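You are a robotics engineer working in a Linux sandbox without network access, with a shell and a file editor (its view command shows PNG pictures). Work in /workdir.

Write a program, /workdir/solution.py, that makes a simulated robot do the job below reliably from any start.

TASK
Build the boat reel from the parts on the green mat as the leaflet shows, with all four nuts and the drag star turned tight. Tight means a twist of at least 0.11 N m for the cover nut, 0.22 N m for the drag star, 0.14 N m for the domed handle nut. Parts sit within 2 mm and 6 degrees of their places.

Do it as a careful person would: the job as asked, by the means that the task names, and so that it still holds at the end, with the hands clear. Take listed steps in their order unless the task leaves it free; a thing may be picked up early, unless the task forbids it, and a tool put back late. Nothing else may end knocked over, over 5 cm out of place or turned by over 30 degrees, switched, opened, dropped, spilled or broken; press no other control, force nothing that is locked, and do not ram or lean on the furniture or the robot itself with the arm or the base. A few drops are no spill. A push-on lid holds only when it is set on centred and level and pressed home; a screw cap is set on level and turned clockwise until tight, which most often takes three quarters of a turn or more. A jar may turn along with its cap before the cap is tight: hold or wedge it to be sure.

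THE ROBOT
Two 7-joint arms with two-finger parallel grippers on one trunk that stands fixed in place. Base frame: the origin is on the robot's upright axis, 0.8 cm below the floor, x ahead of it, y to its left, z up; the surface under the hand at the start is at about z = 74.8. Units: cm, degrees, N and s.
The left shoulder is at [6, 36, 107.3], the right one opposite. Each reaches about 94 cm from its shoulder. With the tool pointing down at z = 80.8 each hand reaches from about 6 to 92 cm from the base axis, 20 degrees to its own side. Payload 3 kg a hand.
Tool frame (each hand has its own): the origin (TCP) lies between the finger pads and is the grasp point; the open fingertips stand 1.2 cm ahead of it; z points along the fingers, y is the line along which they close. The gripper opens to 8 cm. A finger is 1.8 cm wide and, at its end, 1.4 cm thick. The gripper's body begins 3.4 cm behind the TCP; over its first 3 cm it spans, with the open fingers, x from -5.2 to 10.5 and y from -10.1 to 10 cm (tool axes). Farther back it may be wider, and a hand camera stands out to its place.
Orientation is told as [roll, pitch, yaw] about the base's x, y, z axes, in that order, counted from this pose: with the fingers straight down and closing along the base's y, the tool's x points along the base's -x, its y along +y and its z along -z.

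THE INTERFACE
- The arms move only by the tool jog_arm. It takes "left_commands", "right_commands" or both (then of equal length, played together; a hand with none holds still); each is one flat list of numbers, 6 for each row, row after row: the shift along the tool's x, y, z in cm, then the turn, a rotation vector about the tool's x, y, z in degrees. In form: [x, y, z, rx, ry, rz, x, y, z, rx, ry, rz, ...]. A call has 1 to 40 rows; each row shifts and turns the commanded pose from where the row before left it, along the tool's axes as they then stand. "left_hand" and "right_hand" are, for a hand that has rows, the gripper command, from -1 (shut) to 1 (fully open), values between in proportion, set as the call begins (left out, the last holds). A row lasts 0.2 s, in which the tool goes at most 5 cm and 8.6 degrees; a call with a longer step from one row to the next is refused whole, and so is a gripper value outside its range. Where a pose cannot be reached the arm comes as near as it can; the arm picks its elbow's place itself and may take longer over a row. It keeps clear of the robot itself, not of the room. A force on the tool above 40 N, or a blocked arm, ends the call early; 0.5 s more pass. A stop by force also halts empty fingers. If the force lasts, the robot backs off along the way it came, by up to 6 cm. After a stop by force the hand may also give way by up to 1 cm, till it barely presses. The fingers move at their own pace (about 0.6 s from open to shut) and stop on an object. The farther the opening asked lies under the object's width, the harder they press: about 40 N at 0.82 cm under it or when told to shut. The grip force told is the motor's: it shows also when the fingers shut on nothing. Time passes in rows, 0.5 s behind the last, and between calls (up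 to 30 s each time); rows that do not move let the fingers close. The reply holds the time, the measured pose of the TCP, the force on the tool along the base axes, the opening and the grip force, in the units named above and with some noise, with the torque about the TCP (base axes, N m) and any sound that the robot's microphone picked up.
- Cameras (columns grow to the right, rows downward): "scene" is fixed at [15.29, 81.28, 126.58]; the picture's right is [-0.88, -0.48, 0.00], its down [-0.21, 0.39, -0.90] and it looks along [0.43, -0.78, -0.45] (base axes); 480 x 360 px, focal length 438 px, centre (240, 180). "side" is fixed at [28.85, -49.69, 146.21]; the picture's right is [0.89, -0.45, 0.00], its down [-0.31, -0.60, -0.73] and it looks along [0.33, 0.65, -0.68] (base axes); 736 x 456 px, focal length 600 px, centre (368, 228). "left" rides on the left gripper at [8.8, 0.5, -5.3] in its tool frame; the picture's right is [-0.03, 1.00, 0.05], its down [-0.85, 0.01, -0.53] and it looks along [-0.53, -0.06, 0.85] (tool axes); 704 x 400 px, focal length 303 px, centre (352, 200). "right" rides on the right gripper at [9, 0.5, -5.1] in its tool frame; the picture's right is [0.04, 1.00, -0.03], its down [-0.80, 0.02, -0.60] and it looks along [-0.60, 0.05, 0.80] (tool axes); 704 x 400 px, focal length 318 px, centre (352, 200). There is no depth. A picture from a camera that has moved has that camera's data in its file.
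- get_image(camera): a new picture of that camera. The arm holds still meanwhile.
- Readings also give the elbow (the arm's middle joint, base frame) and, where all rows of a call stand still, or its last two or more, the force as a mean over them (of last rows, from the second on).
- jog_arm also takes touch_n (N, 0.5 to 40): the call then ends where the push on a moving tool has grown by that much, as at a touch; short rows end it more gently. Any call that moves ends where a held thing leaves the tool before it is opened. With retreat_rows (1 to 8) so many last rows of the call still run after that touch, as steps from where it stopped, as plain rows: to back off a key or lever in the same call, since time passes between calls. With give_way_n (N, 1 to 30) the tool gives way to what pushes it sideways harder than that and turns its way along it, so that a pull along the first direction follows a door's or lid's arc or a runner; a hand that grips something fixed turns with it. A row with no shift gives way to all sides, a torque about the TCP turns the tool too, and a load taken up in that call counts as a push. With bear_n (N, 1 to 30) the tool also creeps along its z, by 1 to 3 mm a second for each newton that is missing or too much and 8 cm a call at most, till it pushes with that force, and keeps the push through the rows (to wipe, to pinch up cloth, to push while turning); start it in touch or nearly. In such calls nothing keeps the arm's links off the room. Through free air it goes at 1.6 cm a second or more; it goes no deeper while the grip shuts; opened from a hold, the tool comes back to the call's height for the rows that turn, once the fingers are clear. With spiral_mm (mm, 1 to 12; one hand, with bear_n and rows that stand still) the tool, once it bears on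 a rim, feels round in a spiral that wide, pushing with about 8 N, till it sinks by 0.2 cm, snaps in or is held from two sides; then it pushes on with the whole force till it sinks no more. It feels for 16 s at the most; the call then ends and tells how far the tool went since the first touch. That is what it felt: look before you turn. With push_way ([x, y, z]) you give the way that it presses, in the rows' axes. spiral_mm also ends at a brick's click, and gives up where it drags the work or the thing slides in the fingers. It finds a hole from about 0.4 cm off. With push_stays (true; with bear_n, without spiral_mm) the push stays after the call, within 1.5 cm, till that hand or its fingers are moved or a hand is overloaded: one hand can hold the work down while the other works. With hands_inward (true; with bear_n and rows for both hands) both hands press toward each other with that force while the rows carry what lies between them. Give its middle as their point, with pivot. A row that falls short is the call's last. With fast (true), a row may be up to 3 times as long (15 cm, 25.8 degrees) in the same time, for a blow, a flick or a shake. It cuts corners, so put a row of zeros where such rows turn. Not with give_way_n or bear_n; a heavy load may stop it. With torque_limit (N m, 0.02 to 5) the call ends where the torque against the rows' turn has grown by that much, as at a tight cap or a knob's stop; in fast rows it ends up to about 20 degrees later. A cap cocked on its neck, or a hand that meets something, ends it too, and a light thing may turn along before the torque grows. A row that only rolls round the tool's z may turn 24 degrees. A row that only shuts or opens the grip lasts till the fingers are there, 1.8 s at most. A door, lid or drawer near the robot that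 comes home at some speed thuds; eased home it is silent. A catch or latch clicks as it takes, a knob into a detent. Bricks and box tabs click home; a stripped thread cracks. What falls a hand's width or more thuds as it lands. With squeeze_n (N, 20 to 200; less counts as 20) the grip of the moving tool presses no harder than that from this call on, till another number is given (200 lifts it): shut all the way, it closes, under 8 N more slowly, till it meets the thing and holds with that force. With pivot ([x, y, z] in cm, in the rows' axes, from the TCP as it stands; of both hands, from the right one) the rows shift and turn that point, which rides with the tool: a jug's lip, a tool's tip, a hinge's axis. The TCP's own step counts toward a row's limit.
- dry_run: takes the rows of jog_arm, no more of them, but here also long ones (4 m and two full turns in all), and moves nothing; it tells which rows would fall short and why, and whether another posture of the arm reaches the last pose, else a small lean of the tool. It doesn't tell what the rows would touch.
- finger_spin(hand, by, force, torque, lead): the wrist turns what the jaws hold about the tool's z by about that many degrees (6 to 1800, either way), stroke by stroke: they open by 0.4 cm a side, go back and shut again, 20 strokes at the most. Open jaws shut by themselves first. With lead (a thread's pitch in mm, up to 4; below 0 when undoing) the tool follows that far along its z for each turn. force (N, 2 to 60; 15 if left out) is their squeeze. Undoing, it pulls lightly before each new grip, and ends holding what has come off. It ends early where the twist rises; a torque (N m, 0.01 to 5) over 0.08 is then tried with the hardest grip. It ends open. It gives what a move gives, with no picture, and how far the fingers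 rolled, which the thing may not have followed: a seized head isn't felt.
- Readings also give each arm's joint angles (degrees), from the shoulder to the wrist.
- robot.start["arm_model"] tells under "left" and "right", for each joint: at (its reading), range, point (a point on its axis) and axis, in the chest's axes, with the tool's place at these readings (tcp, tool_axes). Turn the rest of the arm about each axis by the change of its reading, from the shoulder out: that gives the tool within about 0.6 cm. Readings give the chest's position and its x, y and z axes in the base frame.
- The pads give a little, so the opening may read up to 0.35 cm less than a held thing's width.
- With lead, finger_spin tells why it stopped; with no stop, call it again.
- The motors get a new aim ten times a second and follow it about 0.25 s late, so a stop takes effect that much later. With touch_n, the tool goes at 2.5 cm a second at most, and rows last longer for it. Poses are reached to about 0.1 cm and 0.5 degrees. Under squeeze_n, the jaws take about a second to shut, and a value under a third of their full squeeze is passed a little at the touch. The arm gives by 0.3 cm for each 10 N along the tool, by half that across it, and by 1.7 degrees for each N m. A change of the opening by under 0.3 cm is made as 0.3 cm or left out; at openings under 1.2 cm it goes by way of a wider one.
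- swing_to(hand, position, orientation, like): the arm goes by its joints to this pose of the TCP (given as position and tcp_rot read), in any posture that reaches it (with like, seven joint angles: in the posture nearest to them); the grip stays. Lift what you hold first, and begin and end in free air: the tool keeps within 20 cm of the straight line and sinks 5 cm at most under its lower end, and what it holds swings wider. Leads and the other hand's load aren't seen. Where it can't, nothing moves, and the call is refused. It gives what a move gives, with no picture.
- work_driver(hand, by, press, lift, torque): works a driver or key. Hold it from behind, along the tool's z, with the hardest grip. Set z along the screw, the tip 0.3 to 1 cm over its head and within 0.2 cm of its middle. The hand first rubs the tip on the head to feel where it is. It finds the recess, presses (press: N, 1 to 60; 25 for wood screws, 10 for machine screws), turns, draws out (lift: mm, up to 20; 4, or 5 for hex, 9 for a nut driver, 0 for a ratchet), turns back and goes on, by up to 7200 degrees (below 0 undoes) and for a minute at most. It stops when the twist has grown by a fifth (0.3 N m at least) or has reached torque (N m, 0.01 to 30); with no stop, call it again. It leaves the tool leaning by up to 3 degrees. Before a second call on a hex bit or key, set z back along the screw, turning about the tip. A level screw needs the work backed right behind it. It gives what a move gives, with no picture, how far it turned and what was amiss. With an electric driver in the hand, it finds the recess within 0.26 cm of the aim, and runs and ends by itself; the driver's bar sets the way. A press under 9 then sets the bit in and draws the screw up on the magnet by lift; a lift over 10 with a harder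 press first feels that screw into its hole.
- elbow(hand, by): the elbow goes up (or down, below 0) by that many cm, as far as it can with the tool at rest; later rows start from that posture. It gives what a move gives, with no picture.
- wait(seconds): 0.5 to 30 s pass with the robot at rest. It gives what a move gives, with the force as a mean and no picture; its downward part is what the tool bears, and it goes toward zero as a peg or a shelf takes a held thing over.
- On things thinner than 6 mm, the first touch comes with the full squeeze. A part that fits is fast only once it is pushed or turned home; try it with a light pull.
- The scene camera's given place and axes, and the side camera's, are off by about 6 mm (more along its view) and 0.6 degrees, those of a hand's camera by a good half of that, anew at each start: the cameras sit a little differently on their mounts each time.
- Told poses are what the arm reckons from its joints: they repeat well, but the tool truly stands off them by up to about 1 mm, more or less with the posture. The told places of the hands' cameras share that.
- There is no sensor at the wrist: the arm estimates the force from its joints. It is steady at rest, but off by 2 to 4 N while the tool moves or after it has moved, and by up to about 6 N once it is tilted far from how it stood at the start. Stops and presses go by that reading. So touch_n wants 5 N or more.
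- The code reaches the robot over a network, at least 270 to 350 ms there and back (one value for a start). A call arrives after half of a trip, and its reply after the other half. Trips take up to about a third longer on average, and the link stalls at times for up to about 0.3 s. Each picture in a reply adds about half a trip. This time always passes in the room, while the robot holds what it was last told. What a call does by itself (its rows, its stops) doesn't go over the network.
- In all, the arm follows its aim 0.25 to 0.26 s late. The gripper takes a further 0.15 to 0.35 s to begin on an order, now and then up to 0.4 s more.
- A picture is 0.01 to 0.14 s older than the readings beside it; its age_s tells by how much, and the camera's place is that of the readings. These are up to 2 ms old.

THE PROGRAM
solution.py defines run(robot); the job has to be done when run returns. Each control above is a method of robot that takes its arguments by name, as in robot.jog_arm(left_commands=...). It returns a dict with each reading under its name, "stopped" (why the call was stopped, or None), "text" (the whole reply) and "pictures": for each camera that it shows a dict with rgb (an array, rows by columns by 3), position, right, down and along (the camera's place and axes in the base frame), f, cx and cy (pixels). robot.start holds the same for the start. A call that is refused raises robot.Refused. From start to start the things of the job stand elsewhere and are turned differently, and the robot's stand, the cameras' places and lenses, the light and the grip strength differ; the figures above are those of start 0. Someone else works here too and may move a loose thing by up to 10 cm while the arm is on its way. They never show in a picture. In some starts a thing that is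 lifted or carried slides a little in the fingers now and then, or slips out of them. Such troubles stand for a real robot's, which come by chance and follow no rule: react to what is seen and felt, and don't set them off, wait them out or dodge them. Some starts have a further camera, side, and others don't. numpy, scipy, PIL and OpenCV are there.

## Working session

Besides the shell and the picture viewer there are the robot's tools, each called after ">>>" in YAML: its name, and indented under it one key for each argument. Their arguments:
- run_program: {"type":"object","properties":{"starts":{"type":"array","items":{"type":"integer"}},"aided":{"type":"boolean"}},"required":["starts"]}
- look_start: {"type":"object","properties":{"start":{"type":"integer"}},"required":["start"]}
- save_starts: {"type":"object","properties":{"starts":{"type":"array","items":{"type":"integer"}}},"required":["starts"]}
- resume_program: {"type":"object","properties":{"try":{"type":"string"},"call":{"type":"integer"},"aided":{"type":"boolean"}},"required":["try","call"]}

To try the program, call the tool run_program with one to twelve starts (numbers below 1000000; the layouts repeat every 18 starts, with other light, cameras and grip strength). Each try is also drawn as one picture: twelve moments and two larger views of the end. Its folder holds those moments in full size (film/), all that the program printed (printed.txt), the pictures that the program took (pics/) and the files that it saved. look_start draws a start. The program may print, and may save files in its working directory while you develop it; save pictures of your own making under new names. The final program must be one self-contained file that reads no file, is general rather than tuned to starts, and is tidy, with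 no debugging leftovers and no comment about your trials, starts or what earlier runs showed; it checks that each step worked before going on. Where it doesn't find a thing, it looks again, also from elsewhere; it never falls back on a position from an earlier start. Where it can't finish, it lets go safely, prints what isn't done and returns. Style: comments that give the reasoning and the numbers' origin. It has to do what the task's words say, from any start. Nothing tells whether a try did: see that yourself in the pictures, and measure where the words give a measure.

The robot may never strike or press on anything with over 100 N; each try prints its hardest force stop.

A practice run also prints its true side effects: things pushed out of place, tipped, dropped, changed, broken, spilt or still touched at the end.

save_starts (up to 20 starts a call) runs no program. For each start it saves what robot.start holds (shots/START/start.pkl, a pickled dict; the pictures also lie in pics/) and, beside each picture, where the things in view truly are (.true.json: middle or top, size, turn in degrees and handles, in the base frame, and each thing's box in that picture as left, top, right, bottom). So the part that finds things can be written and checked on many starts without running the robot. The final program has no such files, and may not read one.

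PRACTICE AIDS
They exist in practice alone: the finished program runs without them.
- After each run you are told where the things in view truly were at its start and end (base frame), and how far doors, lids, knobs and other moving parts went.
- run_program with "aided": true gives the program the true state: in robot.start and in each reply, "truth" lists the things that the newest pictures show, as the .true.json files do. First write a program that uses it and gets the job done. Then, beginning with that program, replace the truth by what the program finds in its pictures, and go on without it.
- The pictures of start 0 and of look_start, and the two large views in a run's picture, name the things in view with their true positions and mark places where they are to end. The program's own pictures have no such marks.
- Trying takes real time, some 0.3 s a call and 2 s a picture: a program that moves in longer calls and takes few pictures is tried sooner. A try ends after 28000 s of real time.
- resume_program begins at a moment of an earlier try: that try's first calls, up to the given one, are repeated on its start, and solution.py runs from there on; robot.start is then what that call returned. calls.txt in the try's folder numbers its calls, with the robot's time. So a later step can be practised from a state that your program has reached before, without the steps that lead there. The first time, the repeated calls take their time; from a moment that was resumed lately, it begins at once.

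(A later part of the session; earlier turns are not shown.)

```bash
cd /workdir; ls; wc -l src/*.py; diff -rq src src_v3; cat src/00_head.py src/10_solids.py src/20_models.py
```

```text
__pycache__
dev
pics
runs
shots
solution.py
src
src_v1
src_v2
src_v3
start0
v
   104 src/00_head.py
   192 src/10_solids.py
   169 src/20_models.py
   176 src/30_vision.py
   126 src/35_search.py
   251 src/37_finding.py
   150 src/40_arm.py
   173 src/50_bench.py
   155 src/60_parts.py
   182 src/70_plan.py
   216 src/80_skills.py
   107 src/85_screwing.py
   128 src/90_run.py
  2129 total
Files src/20_models.py and src_v3/20_models.py differ
Files src/30_vision.py and src_v3/30_vision.py differ
Files src/35_search.py and src_v3/35_search.py differ
Files src/37_finding.py and src_v3/37_finding.py differ
"""Builds the boat reel from the parts on the green mat, in the leaflet's order.

Every part is found by fitting an edge model of it to the hand cameras' pictures. It is
measured again in the fingers, brought over its place, lowered by feel, and looked at once
it is let go. Units: cm, degrees, N.
"""
import contextlib
import copy
import itertools
import math

import cv2
import numpy as np
from scipy import ndimage, optimize
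from scipy.spatial.transform import Rotation

UP = np.array([0.0, 0.0, 1.0])


class Failed(Exception):
    """A step did not work."""


class Lost(Failed):
    """A part is no longer where it was."""


class Hopeless(Failed):
    """Trying again would not help."""


# ---------------------------------------------------------------- geometry

def norm(v):
    return np.sqrt(np.einsum('...i,...i', v, v))


def unit(v):
    return np.asarray(v, float) / np.maximum(norm(v), 1e-12)[..., None]


def turn(rotvec):
    return Rotation.from_rotvec(rotvec, degrees=True).as_matrix()


def rotvec_of(R):
    return Rotation.from_matrix(R).as_rotvec(degrees=True)


def about_z(angle):
    return turn([0, 0, angle])


def heading(angle):
    return np.array([math.cos(math.radians(angle)), math.sin(math.radians(angle)), 0.0])


def azimuth(v):
    return math.degrees(math.atan2(v[1], v[0]))


def wrap(angle, period=360.0):
    return (angle + period / 2) % period - period / 2


def swing(a, b):
    """The shortest rotation that takes direction a to direction b."""
    axis = np.cross(a, b)
    angle = math.degrees(math.atan2(norm(axis), np.dot(a, b)))
    return turn(unit(axis if norm(axis) > 1e-9 else np.cross(a, [0.6, 0.8, 0.0])) * angle)


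class Pose:
    """A place p and axes R (as columns)."""

    def __init__(self, p=(0, 0, 0), R=np.eye(3)):
        self.p, self.R = np.array(p, float), np.array(R, float)

    def __call__(self, points):
        return np.asarray(points, float) @ self.R.T + self.p

    def __mul__(self, other):
        return Pose(self(other.p), self.R @ other.R)

    def inverse(self):
        return Pose(-self.R.T @ self.p, self.R.T)

    def moved(self, shift):
        return Pose(self.p + shift, self.R)

    @property
    def yaw(self):
        return azimuth(self.R[:, 0])

    @property
    def tilt(self):
        return math.degrees(math.acos(np.clip(self.R[2, 2], -1, 1)))


def about(point, rotvec):
    """A turn about an axis through the point."""
    return Pose(point, turn(rotvec)) * Pose(point).inverse()


# ---------------------------------------------------------------- solids and their edges
# An edge is a table with one row for each sample: point (3), tangent (3), and the side that
# is brighter when one walks along it, seen from above: 1 left, -1 right, 0 not known.

SAMPLE = 0.16  # spacing of the samples: some 3 px from 15 cm away
FAR = 2.5  # larger gaps than this are not worked out


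def line_edge(a, b, bright=0):
    a, b = np.array(a, float), np.array(b, float)
    n = int(np.clip(norm(b - a) / SAMPLE, 1, 16))
    t = (np.arange(n)[:, None] + 0.5) / n
    return np.c_[a + t * (b - a), np.tile(unit(b - a), (n, 1)), np.full(n, bright)]


def circle_edge(x, y, z, r, bright=0):
    n = int(np.clip(2 * math.pi * r / SAMPLE, 20, 90))
    a = np.arange(n) * 2 * math.pi / n
    c, s = np.cos(a), np.sin(a)
    return np.c_[x + r * c, y + r * s, np.full(n, z), -s, c, np.zeros(n), np.full(n, bright)]


def span(origin, step, low, high):
    """The range of t in which origin + t * step lies between low and high."""
    step = np.where(abs(step) < 1e-9, 1e-9, step)
    a, b = (low - origin) / step, (high - origin) / step
    return np.minimum(a, b), np.maximum(a, b)


def spaced(a, b, step):
    return np.linspace(a, b, math.ceil(np.max(abs(np.subtract(b, a))) / step) + 1)


def tapered_box(sections, step):
    """Points on the skin of a body whose cross sections (z, x0, x1, y0, y1) are rectangles."""
    slices = np.vstack([spaced(a, b, step) for a, b in zip(sections, sections[1:])])
    points = []
    for i, (z, x0, x1, y0, y1) in enumerate(slices):
        points += [(x, y, z) for x in spaced(x0, x1, step) for y in spaced(y0, y1, step)
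                   if i in (0, len(slices) - 1) or x in (x0, x1) or y in (y0, y1)]
    return np.unique(np.round(points, 3), axis=0)


class Rod:
    """An upright cylinder with bores (x, y, radius). `show` names the edges that a picture
    has: t(op rim), b(ottom rim), s(ides), h(oles on top), u (holes underneath); capitals where the
    top is the brighter side."""

    def __init__(self, r, z0, z1, show='', at=(0, 0), bores=()):
        self.r, self.z0, self.z1, self.show = r, z0, z1, show
        self.at, self.bores = np.array(at, float)[:2], bores

    def edges(self, eye):
        out = []
        if 't' in self.show.lower():
            out.append(circle_edge(*self.at, self.z1, self.r, int('T' in self.show)))
        if 'b' in self.show:
            out.append(circle_edge(*self.at, self.z0, self.r))
        if 'h' in self.show.lower():
            out += [circle_edge(x, y, self.z1, r, -int('H' in self.show)) for x, y, r in self.bores]
        if 'u' in self.show:
            out += [circle_edge(x, y, self.z0, r) for x, y, r in self.bores]
        way = eye[:2] - self.at
        if 's' in self.show and norm(way) > 1.2 * self.r:
            half = math.degrees(math.acos(self.r / norm(way)))
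            for side in (-half, half):
                x, y = self.at + self.r * heading(azimuth(way) + side)[:2]
                out.append(line_edge((x, y, self.z0), (x, y, self.z1)))
        return out

    def hides(self, points, eye):
        ray = eye - points
        t0, t1 = np.clip(span(points[:, 2], ray[:, 2], self.z0 + 0.004, self.z1 - 0.004), 0, 1)
        start, flat = points[:, :2], ray[:, :2]
        t = np.clip(((self.at - start) * flat).sum(1) / np.maximum((flat * flat).sum(1), 1e-9), t0, t1)
        hit = (t1 > t0) & (norm(start + t[:, None] * flat - self.at) < self.r - 0.004)
        for x, y, r in self.bores:
            hit &= np.maximum(norm(start + t0[:, None] * flat - (x, y)),
                              norm(start + t1[:, None] * flat - (x, y))) > r + 0.004
        return hit

    def distance(self, points):
        side = norm(points[..., :2] - self.at) - self.r
        end = abs(points[..., 2] - (self.z0 + self.z1) / 2) - (self.z1 - self.z0) / 2
        return np.hypot(np.maximum(side, 0), np.maximum(end, 0)) + np.minimum(np.maximum(side, end), 0)

    def surface(self, step):
        return np.vstack([circle_edge(*self.at, z, self.r)[::2, :3] for z in spaced(self.z0, self.z1, step)])


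class Block:
    """A box between two corners; `show` 't' if its top rim is seen."""

    def __init__(self, low, high, show=''):
        self.low, self.high, self.show = np.array(low, float), np.array(high, float), show

    def edges(self, eye):
        (x0, y0, _), (x1, y1, z) = self.low, self.high
        return outline([(x0, y0), (x1, y0), (x1, y1), (x0, y1)], z).edges(eye) if self.show else []

    def hides(self, points, eye):
        t0, t1 = span(points, eye - points, self.low + 0.004, self.high - 0.004)
        return np.maximum(t0.max(1), 0) < np.minimum(t1.min(1), 1)

    def distance(self, points):
        d = abs(points - (self.low + self.high) / 2) - (self.high - self.low) / 2
        return norm(np.maximum(d, 0)) + np.minimum(d.max(-1), 0)

    def surface(self, step):
        (x0, y0, z0), (x1, y1, z1) = self.low, self.high
        return tapered_box([(z0, x0, x1, y0, y1), (z1, x0, x1, y0, y1)], step)


class Lines:
    """Edges that are seen but have no bulk."""

    def __init__(self, rows):
        self.rows = rows

    def edges(self, eye):
        return self.rows

    def hides(self, points, eye):
        return np.zeros(len(points), bool)

    def distance(self, points):
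        return np.full(points.shape[:-1], np.inf)

    def surface(self, step):
        return np.vstack(self.rows)[::3, :3]


def outline(corners, z, bright=0):
    """A closed level polygon."""
    corners = [(x, y, z) for x, y, *_ in corners]
    return Lines([line_edge(a, b, bright) for a, b in zip(corners, corners[1:] + corners[:1])])


class Shape(list):
    """A list of solids, with points on its skin and the upright cylinder that bounds it."""

    def __init__(self, solids):
        super().__init__(solids)
        self.skin = np.vstack([solid.surface(0.5) for solid in solids])
        self.bound = Rod(norm(self.skin[:, :2]).max() + 0.01, self.skin[:, 2].min(), self.skin[:, 2].max())


class Body:
    """A shape at a pose, in a size."""

    def __init__(self, shape, pose, scale=1.0):
        self.shape, self.pose, self.scale = shape, pose, scale

    def at(self, pose):
        return Body(self.shape, pose, self.scale)

    def point(self, local):
        return self.pose(np.asarray(local, float) * self.scale)

    def local(self, points):
        return (np.asarray(points) - self.pose.p) @ self.pose.R / self.scale

    def hides(self, points, eye):
        points, eye = self.local(points), self.local(eye)
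        hidden = self.shape.bound.hides(points, eye)
        return np.any([solid.hides(points, eye) for solid in self.shape], axis=0) if hidden.any() else hidden

    @property
    def skin(self):
        return self.point(self.shape.skin)

    @property
    def middle(self):
        return self.point([0, 0, self.shape.bound.z1 / 2])

    def gap(self, points):
        """The least distance to the points, below 0 inside; FAR at the most."""
        top = self.pose.p[2] + self.shape.bound.z1 + self.shape.bound.r * norm(self.pose.R[2, :2])
        points = self.local(points[points[:, 2] < top + FAR])
        points = points[self.shape.bound.distance(points) < FAR]
        return min(FAR, *(solid.distance(points).min() * self.scale for solid in self.shape)) if len(points) else FAR

    def edges(self, view, others=()):
        """The edge samples, in the body's own axes, that the view can see."""
        eye = view.pose.p
        rows = np.vstack([edge for solid in self.shape for edge in solid.edges(self.local(eye))])
        rows = rows[view.shows(self.point(rows[:, :3]))]
        for body in (self, *others):
            rows = rows[~body.hides(self.point(rows[:, :3]), eye)]
        return rows


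# ---------------------------------------------------------------- the reel's parts
# Sizes were measured from close pictures and are those of a reel whose posts stand 4.28 cm from
# its axis; the whole kit comes a few percent larger or smaller, which the fit of the frame
# tells. Each shape has its origin under its middle, z up, x toward the reel's foot.

POSTS = [heading(a)[:2] * 4.28 for a in (0, 115, -115)]
SHAFT = (-2.62, 0.0)  # the drive shaft stands opposite the foot

FRAME = Shape([
    Rod(1.49, 2.3, 2.72, 'TH', bores=[(0, 0, 1.15)]),  # the bearing's cup
    Rod(5.17, 2.25, 2.38, 'TH', bores=[(0, 0, 4.84)]), Rod(5.1, 0.5, 2.3),  # the side plate with its bright rim
    *(Rod(0.447, 2.35, 7.6, 'Ts', post) for post in POSTS), *(Rod(0.235, 7.6, 11.5, 's', post) for post in POSTS),
    Block((4.55, -1.2, 2), (5.6, 1.2, 7.15)), Block((5.3, -3.3, 3), (6.2, 3.3, 5.65)),  # the foot
    Block((-5.94, -6.13, 0), (7.92, 6.13, 0.51), 't'), Block((6.09, -3.74, 0), (7.21, 3.74, 6.1), 't')])  # the stand
# The two flat rings come on the pegs of a wooden board; its origin lies between them.
BOARD = Shape([Block((-7.4, -3.3, 0), (7.4, 13.6, 1.1), 't'), *(Rod(0.74, 1.1, 2.3, '', (x, 0)) for x in (-3.95, 3.95))])


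class Hold:
    """A way to grip a part: its width there, the fingertips' height over its foot, the grip's middle, the tool's
    yaws against the part if not all will do, and how much deeper the tips go by feel, round a thin part."""

    def __init__(self, width, tips, at=(0, 0), closing=None, sink=0.0):
        self.width, self.tips, self.at, self.closing, self.sink = width, tips, at, closing, sink


class Kind:
    """A sort of part.

    rims: (height, radii) of the circles that it is first recognised by; `mark` is their middle.
    paint: (radius, height) of a ring on its top, whose colour tells it from others.
    holds: the first is for fitting it; the others only do for moving it about the mat.
    period: degrees after which it looks the same; None if it is round.
    falls: the tilts at which it can come to rest once it has fallen over. A ring that is alike at both
        ends has no head to stand on.
    underside: the edges that show only then, if they are not just the rims of its cylinders.
    """

    def __init__(self, name, solids, rims, paint, colour, *holds, mark=(0, 0), period=None, falls=(), underside=()):
        self.name, self.shape, self.colour, self.period, self.falls = name, Shape(solids), colour, period, falls
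        self.mark, self.radii = np.array([*mark, rims[0]]), rims[1]
        self.paint = circle_edge(*mark, paint[1] + 0.01, paint[0])[:, :3]
        self.holds, self.radius, self.height = holds, self.shape.bound.r, float(self.shape.bound.z1)
        self.fallen = Shape([*solids, *underside] if underside else [
            Rod(s.r, s.z0, s.z1, 'tbs' + 'h' * (s.z1 == self.height) + 'u' * (s.z0 == 0), s.at, s.bores)
            if s.z1 - s.z0 > 0.25 or s.z0 == 0 else s for s in solids])

    @property
    def spin(self):
        """How far a fit may turn it about its axis."""
        return 5.0 if self.period else 0.0

    def turns(self, step=3):
        """The turns about its axis in which it looks different."""
        return [about_z(yaw) for yaw in np.arange(0, self.period or 1, step)]


def ring(r, height, bore, show='TsH'):
    return Rod(r, 0, height, show, bores=[(0, 0, bore)])


def ratchet_teeth(z):
    return outline([heading(30 * k + a) * r for k in range(12) for r, a in ((1.53, 0), (1.3, 2.8))], z)


def star_arms(z):
    return outline([heading(72 * k) * r + heading(72 * k + 90) * w
                    for k in range(5) for r, w in ((0.65, -0.47), (2.66, -0.235), (2.66, 0.235))], z)


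def star_shape():
    arms = [Rod(w, 0.3, 1.0, '', heading(72 * k) * r) for k in range(5) for r, w in ((1.3, 0.38), (1.9, 0.3), (2.4, 0.24))]
    return [Rod(1.05, 0, 0.5), ring(0.78, 1.0, 0.515, 'H'), star_arms(1.0), *arms]


def handle_shape():
    slot = [(0.42 * math.cos(a), np.clip(0.42 * math.sin(a), -0.29, 0.29)) for a in np.arange(16) * math.pi / 8]
    shape = [Block((-1.04, -0.8, 0), (1.04, 0.8, 0.6), 't'), outline(slot, 0.6, -1), Block((-5, -0.5, 0), (5, 0.5, 0.3))]
    for end in (-1, 1):
        shape += [outline([(end * 1.0, -0.69), (end * 5.06, -0.52), (end * 5.06, 0.52), (end * 1.0, 0.69)], 0.3),
                  Rod(0.6, 0.3, 1.6, '', (end * 4.59, 0)), Rod(0.8, 1.6, 2.6, '', (end * 4.59, 0)),
                  Rod(0.98, 2.6, 2.68, 't', (end * 4.59, 0)), Rod(0.7, 2.68, 3.0, '', (end * 4.59, 0))]
    return shape


def handle_profile():
    """The bar's underside, and the outline of the two cone-shaped knobs."""
    knobs = [[(end * 4.59 + x, 0, z) for x, z in ((-0.6, 1.2), (-0.99, 2.62), (-0.7, 3), (0.7, 3), (0.99, 2.62), (0.6, 1.2))]
             for end in (-1, 1)]
    bar = [(-5.06, -0.52), (-1, -0.69), (1, -0.69), (5.06, -0.52)]
    return [outline(bar + [(-x, -y) for x, y in bar], 0), Lines([line_edge(a, b) for k in knobs for a, b in zip(k, k[1:])])]


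BEARING = Kind('bearing', [ring(1.09, 1.0, 0.5), Rod(1.0, 0.99, 1.0, 'H', bores=[(0, 0, 0.9)]),
                           Rod(0.66, 0.99, 1.0, 'T', bores=[(0, 0, 0.6)])],
               (1.0, [1.1, 0.5]), (0.78, 1.0), 'red', Hold(2.2, 0.52), falls=[90])
SPOOL = Kind('spool', [Rod(0.47, 0, 1.0), Rod(3.57, 1.02, 1.08, 't'), Rod(3.18, 1.1, 4.7, 's'), Rod(3.57, 4.7, 4.76, 't'),
                       Rod(0.71, 4.8, 4.98, 't'), Rod(0.475, 4.98, 7.02, 's'), Rod(0.4, 7.02, 7.1, 't')],
             (4.76, [3.55]), (2.5, 4.8), 'gold', Hold(0.94, 5.3), falls=[90, 142],
             underside=[Rod(0.47, 0, 1.0, 'bs'), Rod(3.57, 1.02, 1.08, 'b'), Rod(3.57, 4.7, 4.76, 'b')])
BRIDGE = Kind('bridge', [Rod(5.13, 0, 0.4, 'tH', bores=[(0, 0, 0.5)] + [(*p, 0.27) for p in POSTS]),
                         Rod(0.47, 0.4, 5.8, 'st', SHAFT), Rod(0.3, 5.8, 6.4, '', SHAFT),
                         Rod(0.24, 6.4, 7.35, 's', SHAFT)],
              (0.4, [5.13, 0.5]), (3.5, 0.4), 'steel', Hold(0.94, 4.0, SHAFT), period=360)
RATCHET = Kind('ratchet wheel', [ring(1.28, 0.4, 0.5, 'h'), ratchet_teeth(0.4)], (0.4, [1.42]), (0.9, 0.4), 'dark',
               Hold(2.75, 0.3, sink=0.6), period=30, falls=[180], underside=[ring(1.28, 0.4, 0.5, 'u'), ratchet_teeth(0)])
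PINION = Kind('pinion', [ring(0.77, 1.5, 0.49, 'tH')], (1.5, [0.77, 0.49]), (0.62, 1.5), 'steel', Hold(1.56, 0.7), falls=[90])
GEAR = Kind('drive gear', [ring(1.84, 1.0, 0.5, 'tH')], (1.0, [1.82, 0.5]), (1.2, 1.0), 'gold', Hold(3.54, 0.3))
DISC = Kind('drag disc', [ring(1.59, 0.2, 0.52, 'th')], (0.2, [1.6]), (1.1, 0.2), 'dark', Hold(3.2, 0.3, sink=0.6))
PLATE = Kind('pressure plate', [ring(1.48, 0.18, 0.5, 't'), Rod(0.71, 0.18, 0.86, 'tH', bores=[(0, 0, 0.5)])],
             (0.18, [1.48]), (1.15, 0.18), 'steel', Hold(1.42, 0.3), Hold(2.96, 0.3, sink=0.6), falls=[180])
COVER = Kind('gear cover', [Rod(5.12, 0, 2.6, 'tsh', bores=[(*SHAFT, 0.78)] + [(*p, 0.26) for p in POSTS]),
                            Rod(1.08, 2.6, 3.77, 'Ts')],
             (2.6, [5.12]), (3.6, 2.6), 'blue', Hold(2.16, 2.85), period=360)
NUT = Kind('cover nut', [ring(0.6, 0.3, 0.26, ''), Rod(0.85, 0.3, 1.2, 'tH', bores=[(0, 0, 0.26)])],
           (1.2, [0.85, 0.26]), (0.56, 1.2), 'steel', Hold(1.66, 0.25), falls=[42, 90, 180])
SLEEVE = Kind('spacer sleeve', [ring(0.745, 1.67, 0.51, 'tsbH')], (1.67, [0.745, 0.51]), (0.63, 1.67), 'steel',
              Hold(1.48, 0.5), falls=[90])
STAR = Kind('drag star', star_shape(), (1.0, [0.515]), (0.7, 1.0), 'gold',
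            Hold(4.2, 0.25, (0.55, 0), (90, 270)),  # one pad on an arm's end, one between two arms
            period=72, falls=[180], underside=[ring(1.05, 0.5, 0.515, 'bu'), star_arms(0.3)])
HANDLE = Kind('handle', handle_shape(), (2.68, [0.98]), (0.5, 3.0), 'dark',
              Hold(1.6, 0.12, closing=(0, 180)), Hold(1.9, 1.7, (4.59, 0)), mark=(4.59, 0), period=180,
              falls=[85], underside=handle_profile())
CAP = Kind('handle nut', [ring(0.68, 0.3, 0.26, ''), Rod(0.98, 0.3, 1.25, 'tbs'), Rod(0.6, 1.25, 1.46)],
           (1.25, [1.0]), (0.6, 1.35), 'gold', Hold(1.94, 0.25), falls=[90, 180])


# ---------------------------------------------------------------- the hand
# Cross sections (z, x0, x1, y0, y1) in the tool frame; a finger's y counts from its pad.

TIP = 1.2  # the fingertips stand this far ahead of the TCP
FINGER_TIP = [(TIP, -0.9, 0.9, 0, 1.3), (-0.6, -0.9, 0.9, 0, 1.35)]
FINGER_NECK = [(-0.6, -1.05, 1.05, 0.7, 1.6), (-2.3, -1.05, 1.05, 1.6, 2.7), (-3.6, -1.05, 1.05, 1.2, 2.7)]
FINGER = np.vstack([tapered_box(FINGER_TIP, 0.35), tapered_box(FINGER_NECK, 0.45)])
HOUSING = np.vstack([
    tapered_box([(-3.4, -1.5, 1.5, -9.9, 9.9), (-4.3, -1.85, 1.85, -10.2, 10.2)], 0.45),
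    tapered_box([(-4.3, -1.85, 1.85, -10.2, 10.2), (-12.6, -2.0, 2.0, -10.4, 10.4)], 0.9),
    tapered_box([(-4.3, -1.9, 1.9, -3.0, 3.0), (-9.4, -3.1, 3.1, -3.0, 3.0)], 0.7),  # it thickens toward the wrist
    tapered_box([(-4.5, -5.2, -2.0, -1.6, 1.6), (-8.2, -5.2, -2.0, -1.6, 1.6)], 0.5),  # box at the back
    tapered_box([(-4.4, 7.7, 11.4, -1.6, 1.6), (-8.0, 7.7, 11.4, -1.6, 1.6)], 0.5),  # camera
    tapered_box([(-6.5, 7.0, 9.0, -0.5, 0.5), (-9.4, 2.5, 5.0, -0.5, 0.5)], 0.5),  # its stalk
    tapered_box([(-10.5, -4.6, 4.6, -8.5, 8.5), (-16, -4.6, 4.6, -8.5, 8.5), (-17, -6, 6, -6, 6), (-27, -6, 6, -6, 6)], 2.5)])
SIGHT = spaced((7.5, 0.4, -4.4), (2.2, 0.1, -0.7), 0.5)  # the camera's line of sight toward the pads


def finger_points(opening):
    return np.vstack([(FINGER + (0, opening / 2, 0)) * (1, side, 1) for side in (-1, 1)])


def finger_pieces(opening):
    """Corners of convex pieces that cover the two fingers."""
    return [np.array([(x, side * (opening / 2 + y), z) for z, *across in piece
                      for x in across[:2] for y in across[2:]])
            for side in (-1, 1) for piece in (FINGER_TIP, FINGER_NECK)]


def pad_seams(opening):
    """The lines where the black pads meet the light fingers, and the fingers' ends, as the hand's
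    own camera sees them."""
    rows = []
    for side in (-1, 1):
        front, back = side * (opening / 2 + 0.94), side * (opening / 2 + 0.8)
        rows += [line_edge((0.87, front, 0.65), (0.87, front, -0.55), side),
                 line_edge((0.75, back, -0.62), (-0.75, back, -0.62), side),
                 line_edge((0.87, side * (opening / 2 + 0.1), 0.93), (0.87, side * (opening / 2 + 1.25), 0.93))]
    return Shape([Lines(rows)])
```

```bash
cd /workdir; cat src/30_vision.py src/35_search.py
```

```text
# ---------------------------------------------------------------- pictures and model fitting

def sample(image, uv):
    """Bilinear samples of an image at pixel places of any shape (..., 2)."""
    flat = np.asarray(uv, np.float32).reshape(-1, 2)
    grid = np.resize(flat, (len(flat) // 512 + 1, 512, 2))  # cv2.remap wants short rows
    out = cv2.remap(image, grid, None, cv2.INTER_LINEAR, borderMode=cv2.BORDER_REPLICATE)
    return out.reshape(-1, *image.shape[2:])[:len(flat)].reshape(np.shape(uv)[:-1] + image.shape[2:])


def edge_field(image, blur, faint):
    """Edge directions as doubled angles; their length goes from 0 (plain) through 0.5 (faint) to 1."""
    image = np.log(cv2.GaussianBlur(image, (0, 0), blur) + 25)  # so an edge is as strong in dim light as in bright
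    gx = cv2.Sobel(image, cv2.CV_32F, 1, 0, scale=1 / 8)
    gy = cv2.Sobel(image, cv2.CV_32F, 0, 1, scale=1 / 8)
    xx, yy, xy = (gx * gx).mean(2), (gy * gy).mean(2), (gx * gy).mean(2)
    return np.dstack([xx - yy, 2 * xy]) / (xx + yy + faint ** 2)[..., None]


class Camera:
    """A hand camera. `correction` is how it truly sits against its told pose, `white` its
    colour cast and exposure."""

    def __init__(self, mount):
        self.told_mount, self.correction, self.white = mount, Pose(), np.zeros(3)

    @property
    def mount(self):
        return self.told_mount * self.correction


# Middle and spread of log(R/G) and log(B/G) against the stand's grey, and of log(G) against the mat.
COLOURS = {'mat': [(-0.37, -0.27, -0.1), (0.07, 0.1, 0.35)], 'gold': [(0.26, -0.87, 0.3), (0.09, 0.27, 0.3)],
           'steel': [(0.03, -0.06, 0.55), (0.06, 0.07, 0.25)], 'dark': [(0.04, -0.05, -0.68), (0.06, 0.08, 0.25)],
           'red': [(0.63, -0.1, -0.2), (0.18, 0.08, 0.35)], 'blue': [(-0.28, 0.47, -0.38), (0.12, 0.13, 0.35)]}


def told_pose(picture):
    axes = np.array([picture['right'], picture['down'], picture['along']]).T
    return Pose(picture['position'], Rotation.from_matrix(axes).as_matrix())


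class View:
    """One picture of a hand camera, prepared for edge work."""

    def __init__(self, picture, camera, opening):
        self.camera, self.told, self.f = camera, told_pose(picture), picture['f']
        self.centre = np.array([picture['cx'], picture['cy']]) - 0.5
        self.tool = self.told * camera.told_mount.inverse()
        self.opening = opening
        self.rgb = np.asarray(picture['rgb'])
        self.smooth = cv2.GaussianBlur(self.rgb.astype(np.float32), (0, 0), 0.6)
        self.clear = np.zeros(self.rgb.shape[:2], np.uint8)
        self.clear[3:-3, 3:-3] = 1
        for piece in finger_pieces(opening):
            hull = cv2.convexHull(np.rint(self.project(self.tool(piece))).astype(np.int32))
            cv2.fillConvexPoly(self.clear, hull, 0)
            cv2.polylines(self.clear, [hull], True, 0, 5)
        self.fields = {}

    @property
    def pose(self):
        return self.told * self.camera.correction

    def project(self, points):
        pose = self.pose
        q = (np.asarray(points) - pose.p) @ pose.R
        return q[..., :2] / np.maximum(q[..., 2:], 0.5) * self.f + self.centre

    def rays(self, uv):
        R = self.pose.R
        return unit((np.asarray(uv, float) - self.centre) / self.f @ R[:, :2].T + R[:, 2])

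    def shows(self, points):
        """Which points fall into the picture and not behind a finger."""
        return sample(self.clear, self.project(points)) > 0

    def with_fingers(self):
        """The same view with the fingers not masked."""
        view = copy.copy(self)
        view.clear = np.pad(np.ones_like(self.clear)[3:-3, 3:-3], 3)
        return view

    def tints(self, points):
        red, green, blue = np.moveaxis(np.log(sample(self.smooth, self.project(points)) + 8), -1, 0)
        return np.stack([red - green, blue - green, green], -1) - self.camera.white

    def unlike(self, points, colour, leeway=1):
        """By how many spreads the picture at these points differs from the colour."""
        middle, spread = COLOURS[colour]
        return norm((self.tints(points) - middle) / spread / leeway)

    def visible(self, points, bodies):
        points = points[self.shows(points)]
        for body in bodies:
            points = points[~body.hides(points, self.pose.p)]
        return points

    def field(self, blur):
        if blur not in self.fields:  # a step of about a tenth in brightness counts as faint
            self.fields[blur] = edge_field(self.smooth, blur, 0.03 / (0.5 + blur))
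        return self.fields[blur]

    def trace(self, body, rows):
        """Pixel places of edge samples, and their normals toward the edge's left side."""
        uv = self.project(body.point(rows[:, :3]))
        along = unit(self.project(body.point(rows[:, :3] + 0.01 * rows[:, 3:6])) - uv)
        return uv, np.c_[along[:, 1], -along[:, 0]]

    def agreement(self, uv, normal, blur):
        """1 where the picture has an edge with that normal, 0 where plain, -1 where one crosses."""
        doubled = np.stack([normal[..., 0] ** 2 - normal[..., 1] ** 2,
                            2 * normal[..., 0] * normal[..., 1]], -1)
        return (sample(self.field(blur), uv) * doubled).sum(-1)

    def nearest_edges(self, uv, normal, bright, reach):
        """How far along each normal the likeliest edge lies, in px, and a weight for it."""
        steps = np.arange(-reach - 1, reach + 1.01, 0.25)
        sideways = np.c_[-normal[:, 1], normal[:, 0]]
        grid = (uv[:, None, None] + steps[None, :, None, None] * normal[:, None, None]
                + np.array([-1.0, 0, 1.0])[None, None, :, None] * sideways[:, None, None])
        profile = sample(self.smooth, grid).mean(2)
        profile /= profile.mean(1, keepdims=True) + 25
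        slope = ndimage.gaussian_filter1d(profile, 2.0, axis=1, order=1, mode='nearest') * 4
        strength = np.sqrt((slope ** 2).mean(2))
        strength *= slope.mean(2) * bright[:, None] >= 0
        inner = strength[:, 1:-1]
        peaks = inner * (inner >= strength[:, :-2]) * (inner > strength[:, 2:]) * (abs(steps[1:-1]) <= reach)
        i = np.arange(len(uv))
        best = (np.sqrt(peaks) * np.exp(-(steps[1:-1] / reach) ** 2)).argmax(1)
        a, b, c = strength[i, best], strength[i, best + 1], strength[i, best + 2]
        offset = steps[best + 1] + 0.125 * np.clip((c - a) / np.maximum(2 * b - a - c, 1e-9), -1, 1)
        return offset, np.clip((peaks[i, best] - 0.012) / 0.05, 0, 1)


def match(body, views, others=()):
    """How well the body's edges lie on the pictures' edges: about 0.8 if it is there, 0 if not."""
    scores = []
    for view in views:
        rows = body.edges(view, others)
        if len(rows):  # from close by, more blur evens out teeth and knurls
            blur = 0.6 if norm(view.pose.p - body.pose.p) > 19 else 1.0
            scores.append(view.agreement(*view.trace(body, rows), blur))
    scores = np.concatenate(scores) if scores else []
    return float(np.sum(scores) / (len(scores) + 5))


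def adjust(scene, spread, reaches, guess=0.0):
    """Least squares on edge distances. scene(x) lists (view, body, others) for the unknowns x,
    which are expected within `spread` of 0. Returns x and its covariance."""
    spread = np.asarray(spread, float)
    x, normal_matrix = np.zeros(len(spread)) + guess, np.diag(spread ** -2.0)
    for reach in reaches:
        found = []
        for view, body, others in scene(x):
            rows = body.edges(view, others)
            uv, normal = view.trace(body, rows)
            found.append((rows, normal, *view.nearest_edges(uv, normal, rows[:, 6], reach)))

        def across(y):
            return np.concatenate([(view.project(body.point(rows[:, :3])) * normal).sum(1)
                                   for (view, body, _), (rows, normal, _, _) in zip(scene(y), found)])

        here = across(x)
        jacobian = np.array([(across(x + 1e-3 * e) - here) / 1e-3 for e in np.eye(len(x))]).T
        offset = np.concatenate([f[2] for f in found])
        strength = np.concatenate([f[3] for f in found])
        step = np.zeros(len(x))
        for width in np.geomspace(reach, max(0.4, reach / 5), 6):
            weight = strength / (1 + ((offset - jacobian @ step) / width) ** 2) ** 2 / 0.5 ** 2
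            normal_matrix = jacobian.T @ (jacobian * weight[:, None]) + np.diag(spread ** -2.0)
            step = np.linalg.solve(normal_matrix, jacobian.T @ (weight * offset) - x / spread ** 2)
        x = x + step
    return x, np.linalg.inv(normal_matrix)


def refine(body, views, others=(), rise=0.0, lean=0.0, spin=0.0, swivel=0.0, grow=0.0, reaches=(3, 2, 1.5), riders=()):
    """Fits the body to the views. It may always shift sideways; rise (cm), lean, spin about its axis and swivel about
    the vertical (degrees) and grow (share of its size) say how far it may change in those ways. Riders move with it."""
    spread = np.array([1.0, 1.0, rise, lean, lean, spin, swivel, grow])
    free = spread > 0

    def changed(x):
        y = np.zeros(8)
        y[free] = x
        R = about_z(y[6]) @ body.pose.R @ turn(y[3:6])
        return Body(body.shape, Pose(body.pose.p + y[:3], R), body.scale * (1 + y[7]))

    def scene(x):
        trial = changed(x)
        group = [trial] + [rider.at(trial.pose * body.pose.inverse() * rider.pose) for rider in riders]
        return [(view, one, [*others, *(rest for rest in group if rest is not one)]) for view in views for one in group]

    return changed(adjust(scene, spread[free], reaches)[0])


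def grid(reach, step, heights=(0,)):
    """Shifts on a level square grid."""
    line = np.arange(-int(reach / step), int(reach / step) + 1) * step
    return np.array(list(itertools.product(line, line, heights)))


def raster(corner, size, cell):
    """The points of a level square as rows and columns."""
    x, y = np.meshgrid(np.arange(0, size, cell), np.arange(0, size, cell))
    return np.dstack([x, y, np.zeros_like(x)]) + corner


def scan(bodies, views, shifts, others=(), blur=1.0):
    """Tries each of the bodies at each shift; returns the best match and the body so placed."""
    best = (-np.inf, bodies[0])
    for body in bodies:
        total, count = np.zeros(len(shifts)), 5
        for view in views:
            rows = body.edges(view, others)
            rows = rows[::len(rows) * len(shifts) // 200000 + 1]
            uv = view.project(body.point(rows[:, :3])[None] + shifts[:, None])
            total += (view.agreement(uv, view.trace(body, rows)[1], blur) * sample(view.clear, uv)).sum(1)
            count += len(rows)
        if total.max() / count > best[0]:
            best = (total.max() / count, body.at(body.pose.moved(shifts[total.argmax()])))
    return best


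class Plan:
    """A view redrawn as seen from straight above. Level circles at any height are circles in it."""

    def __init__(self, view, level, middle, half, cell):
        self.view, self.eye, self.level, self.cell = view, view.pose.p, level, cell
        self.corner = np.array([middle[0] - half, middle[1] - half, level])
        points = raster(self.corner, 2 * half, cell)
        field = edge_field(sample(view.smooth, view.project(points)), 0.6, 0.03)
        self.field = cv2.split(field * view.shows(points)[..., None])

    def circles(self, z, radii, least, most=12):
        """(score, middle) of the places where concentric circles of these radii lie at height z."""
        grown = (self.eye[2] - self.level) / (self.eye[2] - z)
        radii = np.array(radii) * grown / self.cell
        n = int(radii.max()) + 2
        y, x = np.mgrid[-n:n + 1, -n:n + 1]
        rings = [np.maximum(0, 1 - abs(np.hypot(x, y) - r)) for r in radii]
        kernel, angle = np.mean([r / r.sum() for r in rings], axis=0), 2 * np.arctan2(y, x)
        score = (cv2.filter2D(self.field[0], -1, kernel * np.cos(angle), borderType=cv2.BORDER_CONSTANT)
                 + cv2.filter2D(self.field[1], -1, kernel * np.sin(angle), borderType=cv2.BORDER_CONSTANT))
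        peaks = (score >= cv2.dilate(score, np.ones((9, 9)))) & (score > least)
        found = [(score[y, x], self.eye + (self.corner + (x * self.cell, y * self.cell, 0) - self.eye) / grown)
                 for y, x in np.argwhere(peaks)]
        return sorted(found, key=lambda f: -f[0])[:most]


def find_frame(view, level):
    """The reel's frame in one view, as (match, body). Its size stands in for the unknown height."""
    plan = Plan(view, level + 2.4, (65, view.pose.p[1] / 3), 45, 0.15)
    seeds = [(score, middle, scale) for scale in np.arange(0.88, 1.1, 0.02)
             for score, middle in plan.circles(level + 2.4, np.array([5.17, 4.84]) * scale, 0.15, 2)]
    best = (0.0, None)
    for _, middle, scale in sorted(seeds, key=lambda seed: -seed[0])[:6]:
        turned = [Body(FRAME, Pose(middle - 2.4 * scale * UP, about_z(yaw)), scale) for yaw in range(0, 360, 5)]
        body = refine(scan(turned, [view], grid(0, 1))[1], [view], spin=5, grow=0.03)
        best = max(best, (match(body, [view]), body), key=lambda b: b[0])
    return best


def calibrated(camera, views, rough):
    """Sets the camera's correction and returns the frame. The hand's known shifts between the views give
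    the frame's size and the camera's turn; the fingers in the pictures give the camera's place."""
    def scene(x):
        camera.correction = Pose(x[:3], turn(x[3:6]))
        frame = Body(FRAME, Pose(rough.pose.p + x[6:9], about_z(rough.pose.yaw + x[9])), rough.scale + x[10])
        return [(view, frame, ()) for view in views] + fingers

    # The told camera pose is too far off for one edge search, so each thing is first found alone.
    camera.correction = Pose()
    fingers = [(view.with_fingers(), Body(pad_seams(view.opening), view.tool), ()) for view in views]
    shifts = grid(1.2, 0.06, np.arange(-1.2, 1.21, 0.06)) @ views[0].tool.R.T
    shift = shifts[sum(contrasts(view, seams, shifts) for view, seams, _ in fingers).argmax()]
    marks = [np.array([(*post, z) for post in POSTS for z in (2.4, 9)])] * len(views)
    marks += [np.array([(0, y, 0) for y in (-4, 4)])] * len(views)
    alone = [refine(scan([rough], [view], grid(2.0, 0.2, np.arange(-2, 2.1, 0.5)), blur=1.5)[1], [view],
                    rise=1, lean=1, spin=3, grow=0.03, reaches=(5, 3, 2, 1.5)) for view in views]
    alone += [seams.at(seams.pose.moved(shift)) for _, seams, _ in fingers]
    seen = [view.project(body.point(points)) for view, body, points in zip(views * 2, alone, marks)]
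    spread = np.array([0.4] * 3 + [0.5] * 3 + [1, 1, 1, 2, 0.04])

    def misfit(x):
        return np.concatenate([(view.project(body.point(points)) - uv).ravel()
                               for (view, body, _), points, uv in zip(scene(x), marks, seen)] + [x / spread])

    guess = optimize.least_squares(misfit, np.zeros(11), loss='soft_l1').x
    return scene(adjust(scene, spread, (2.5, 1.5, 1.5), guess)[0])[0][1]


def contrasts(view, body, shifts):
    """For each shift of the body, how large a step in brightness, of the right sign, its edges have."""
    rows, image, total = body.edges(view)[::2], np.log(view.smooth + 25), np.zeros(len(shifts))
    for row, normal in zip(rows, view.trace(body, rows)[1]):
        uv = view.project(body.point(row[:3]) + shifts)
        rise = sample(image, uv + 1.5 * normal) - sample(image, uv - 1.5 * normal)
        total += np.clip((rise * row[6] if row[6] else abs(rise)).mean(1), -0.4, 0.4) * sample(view.clear, uv)
    return total
```

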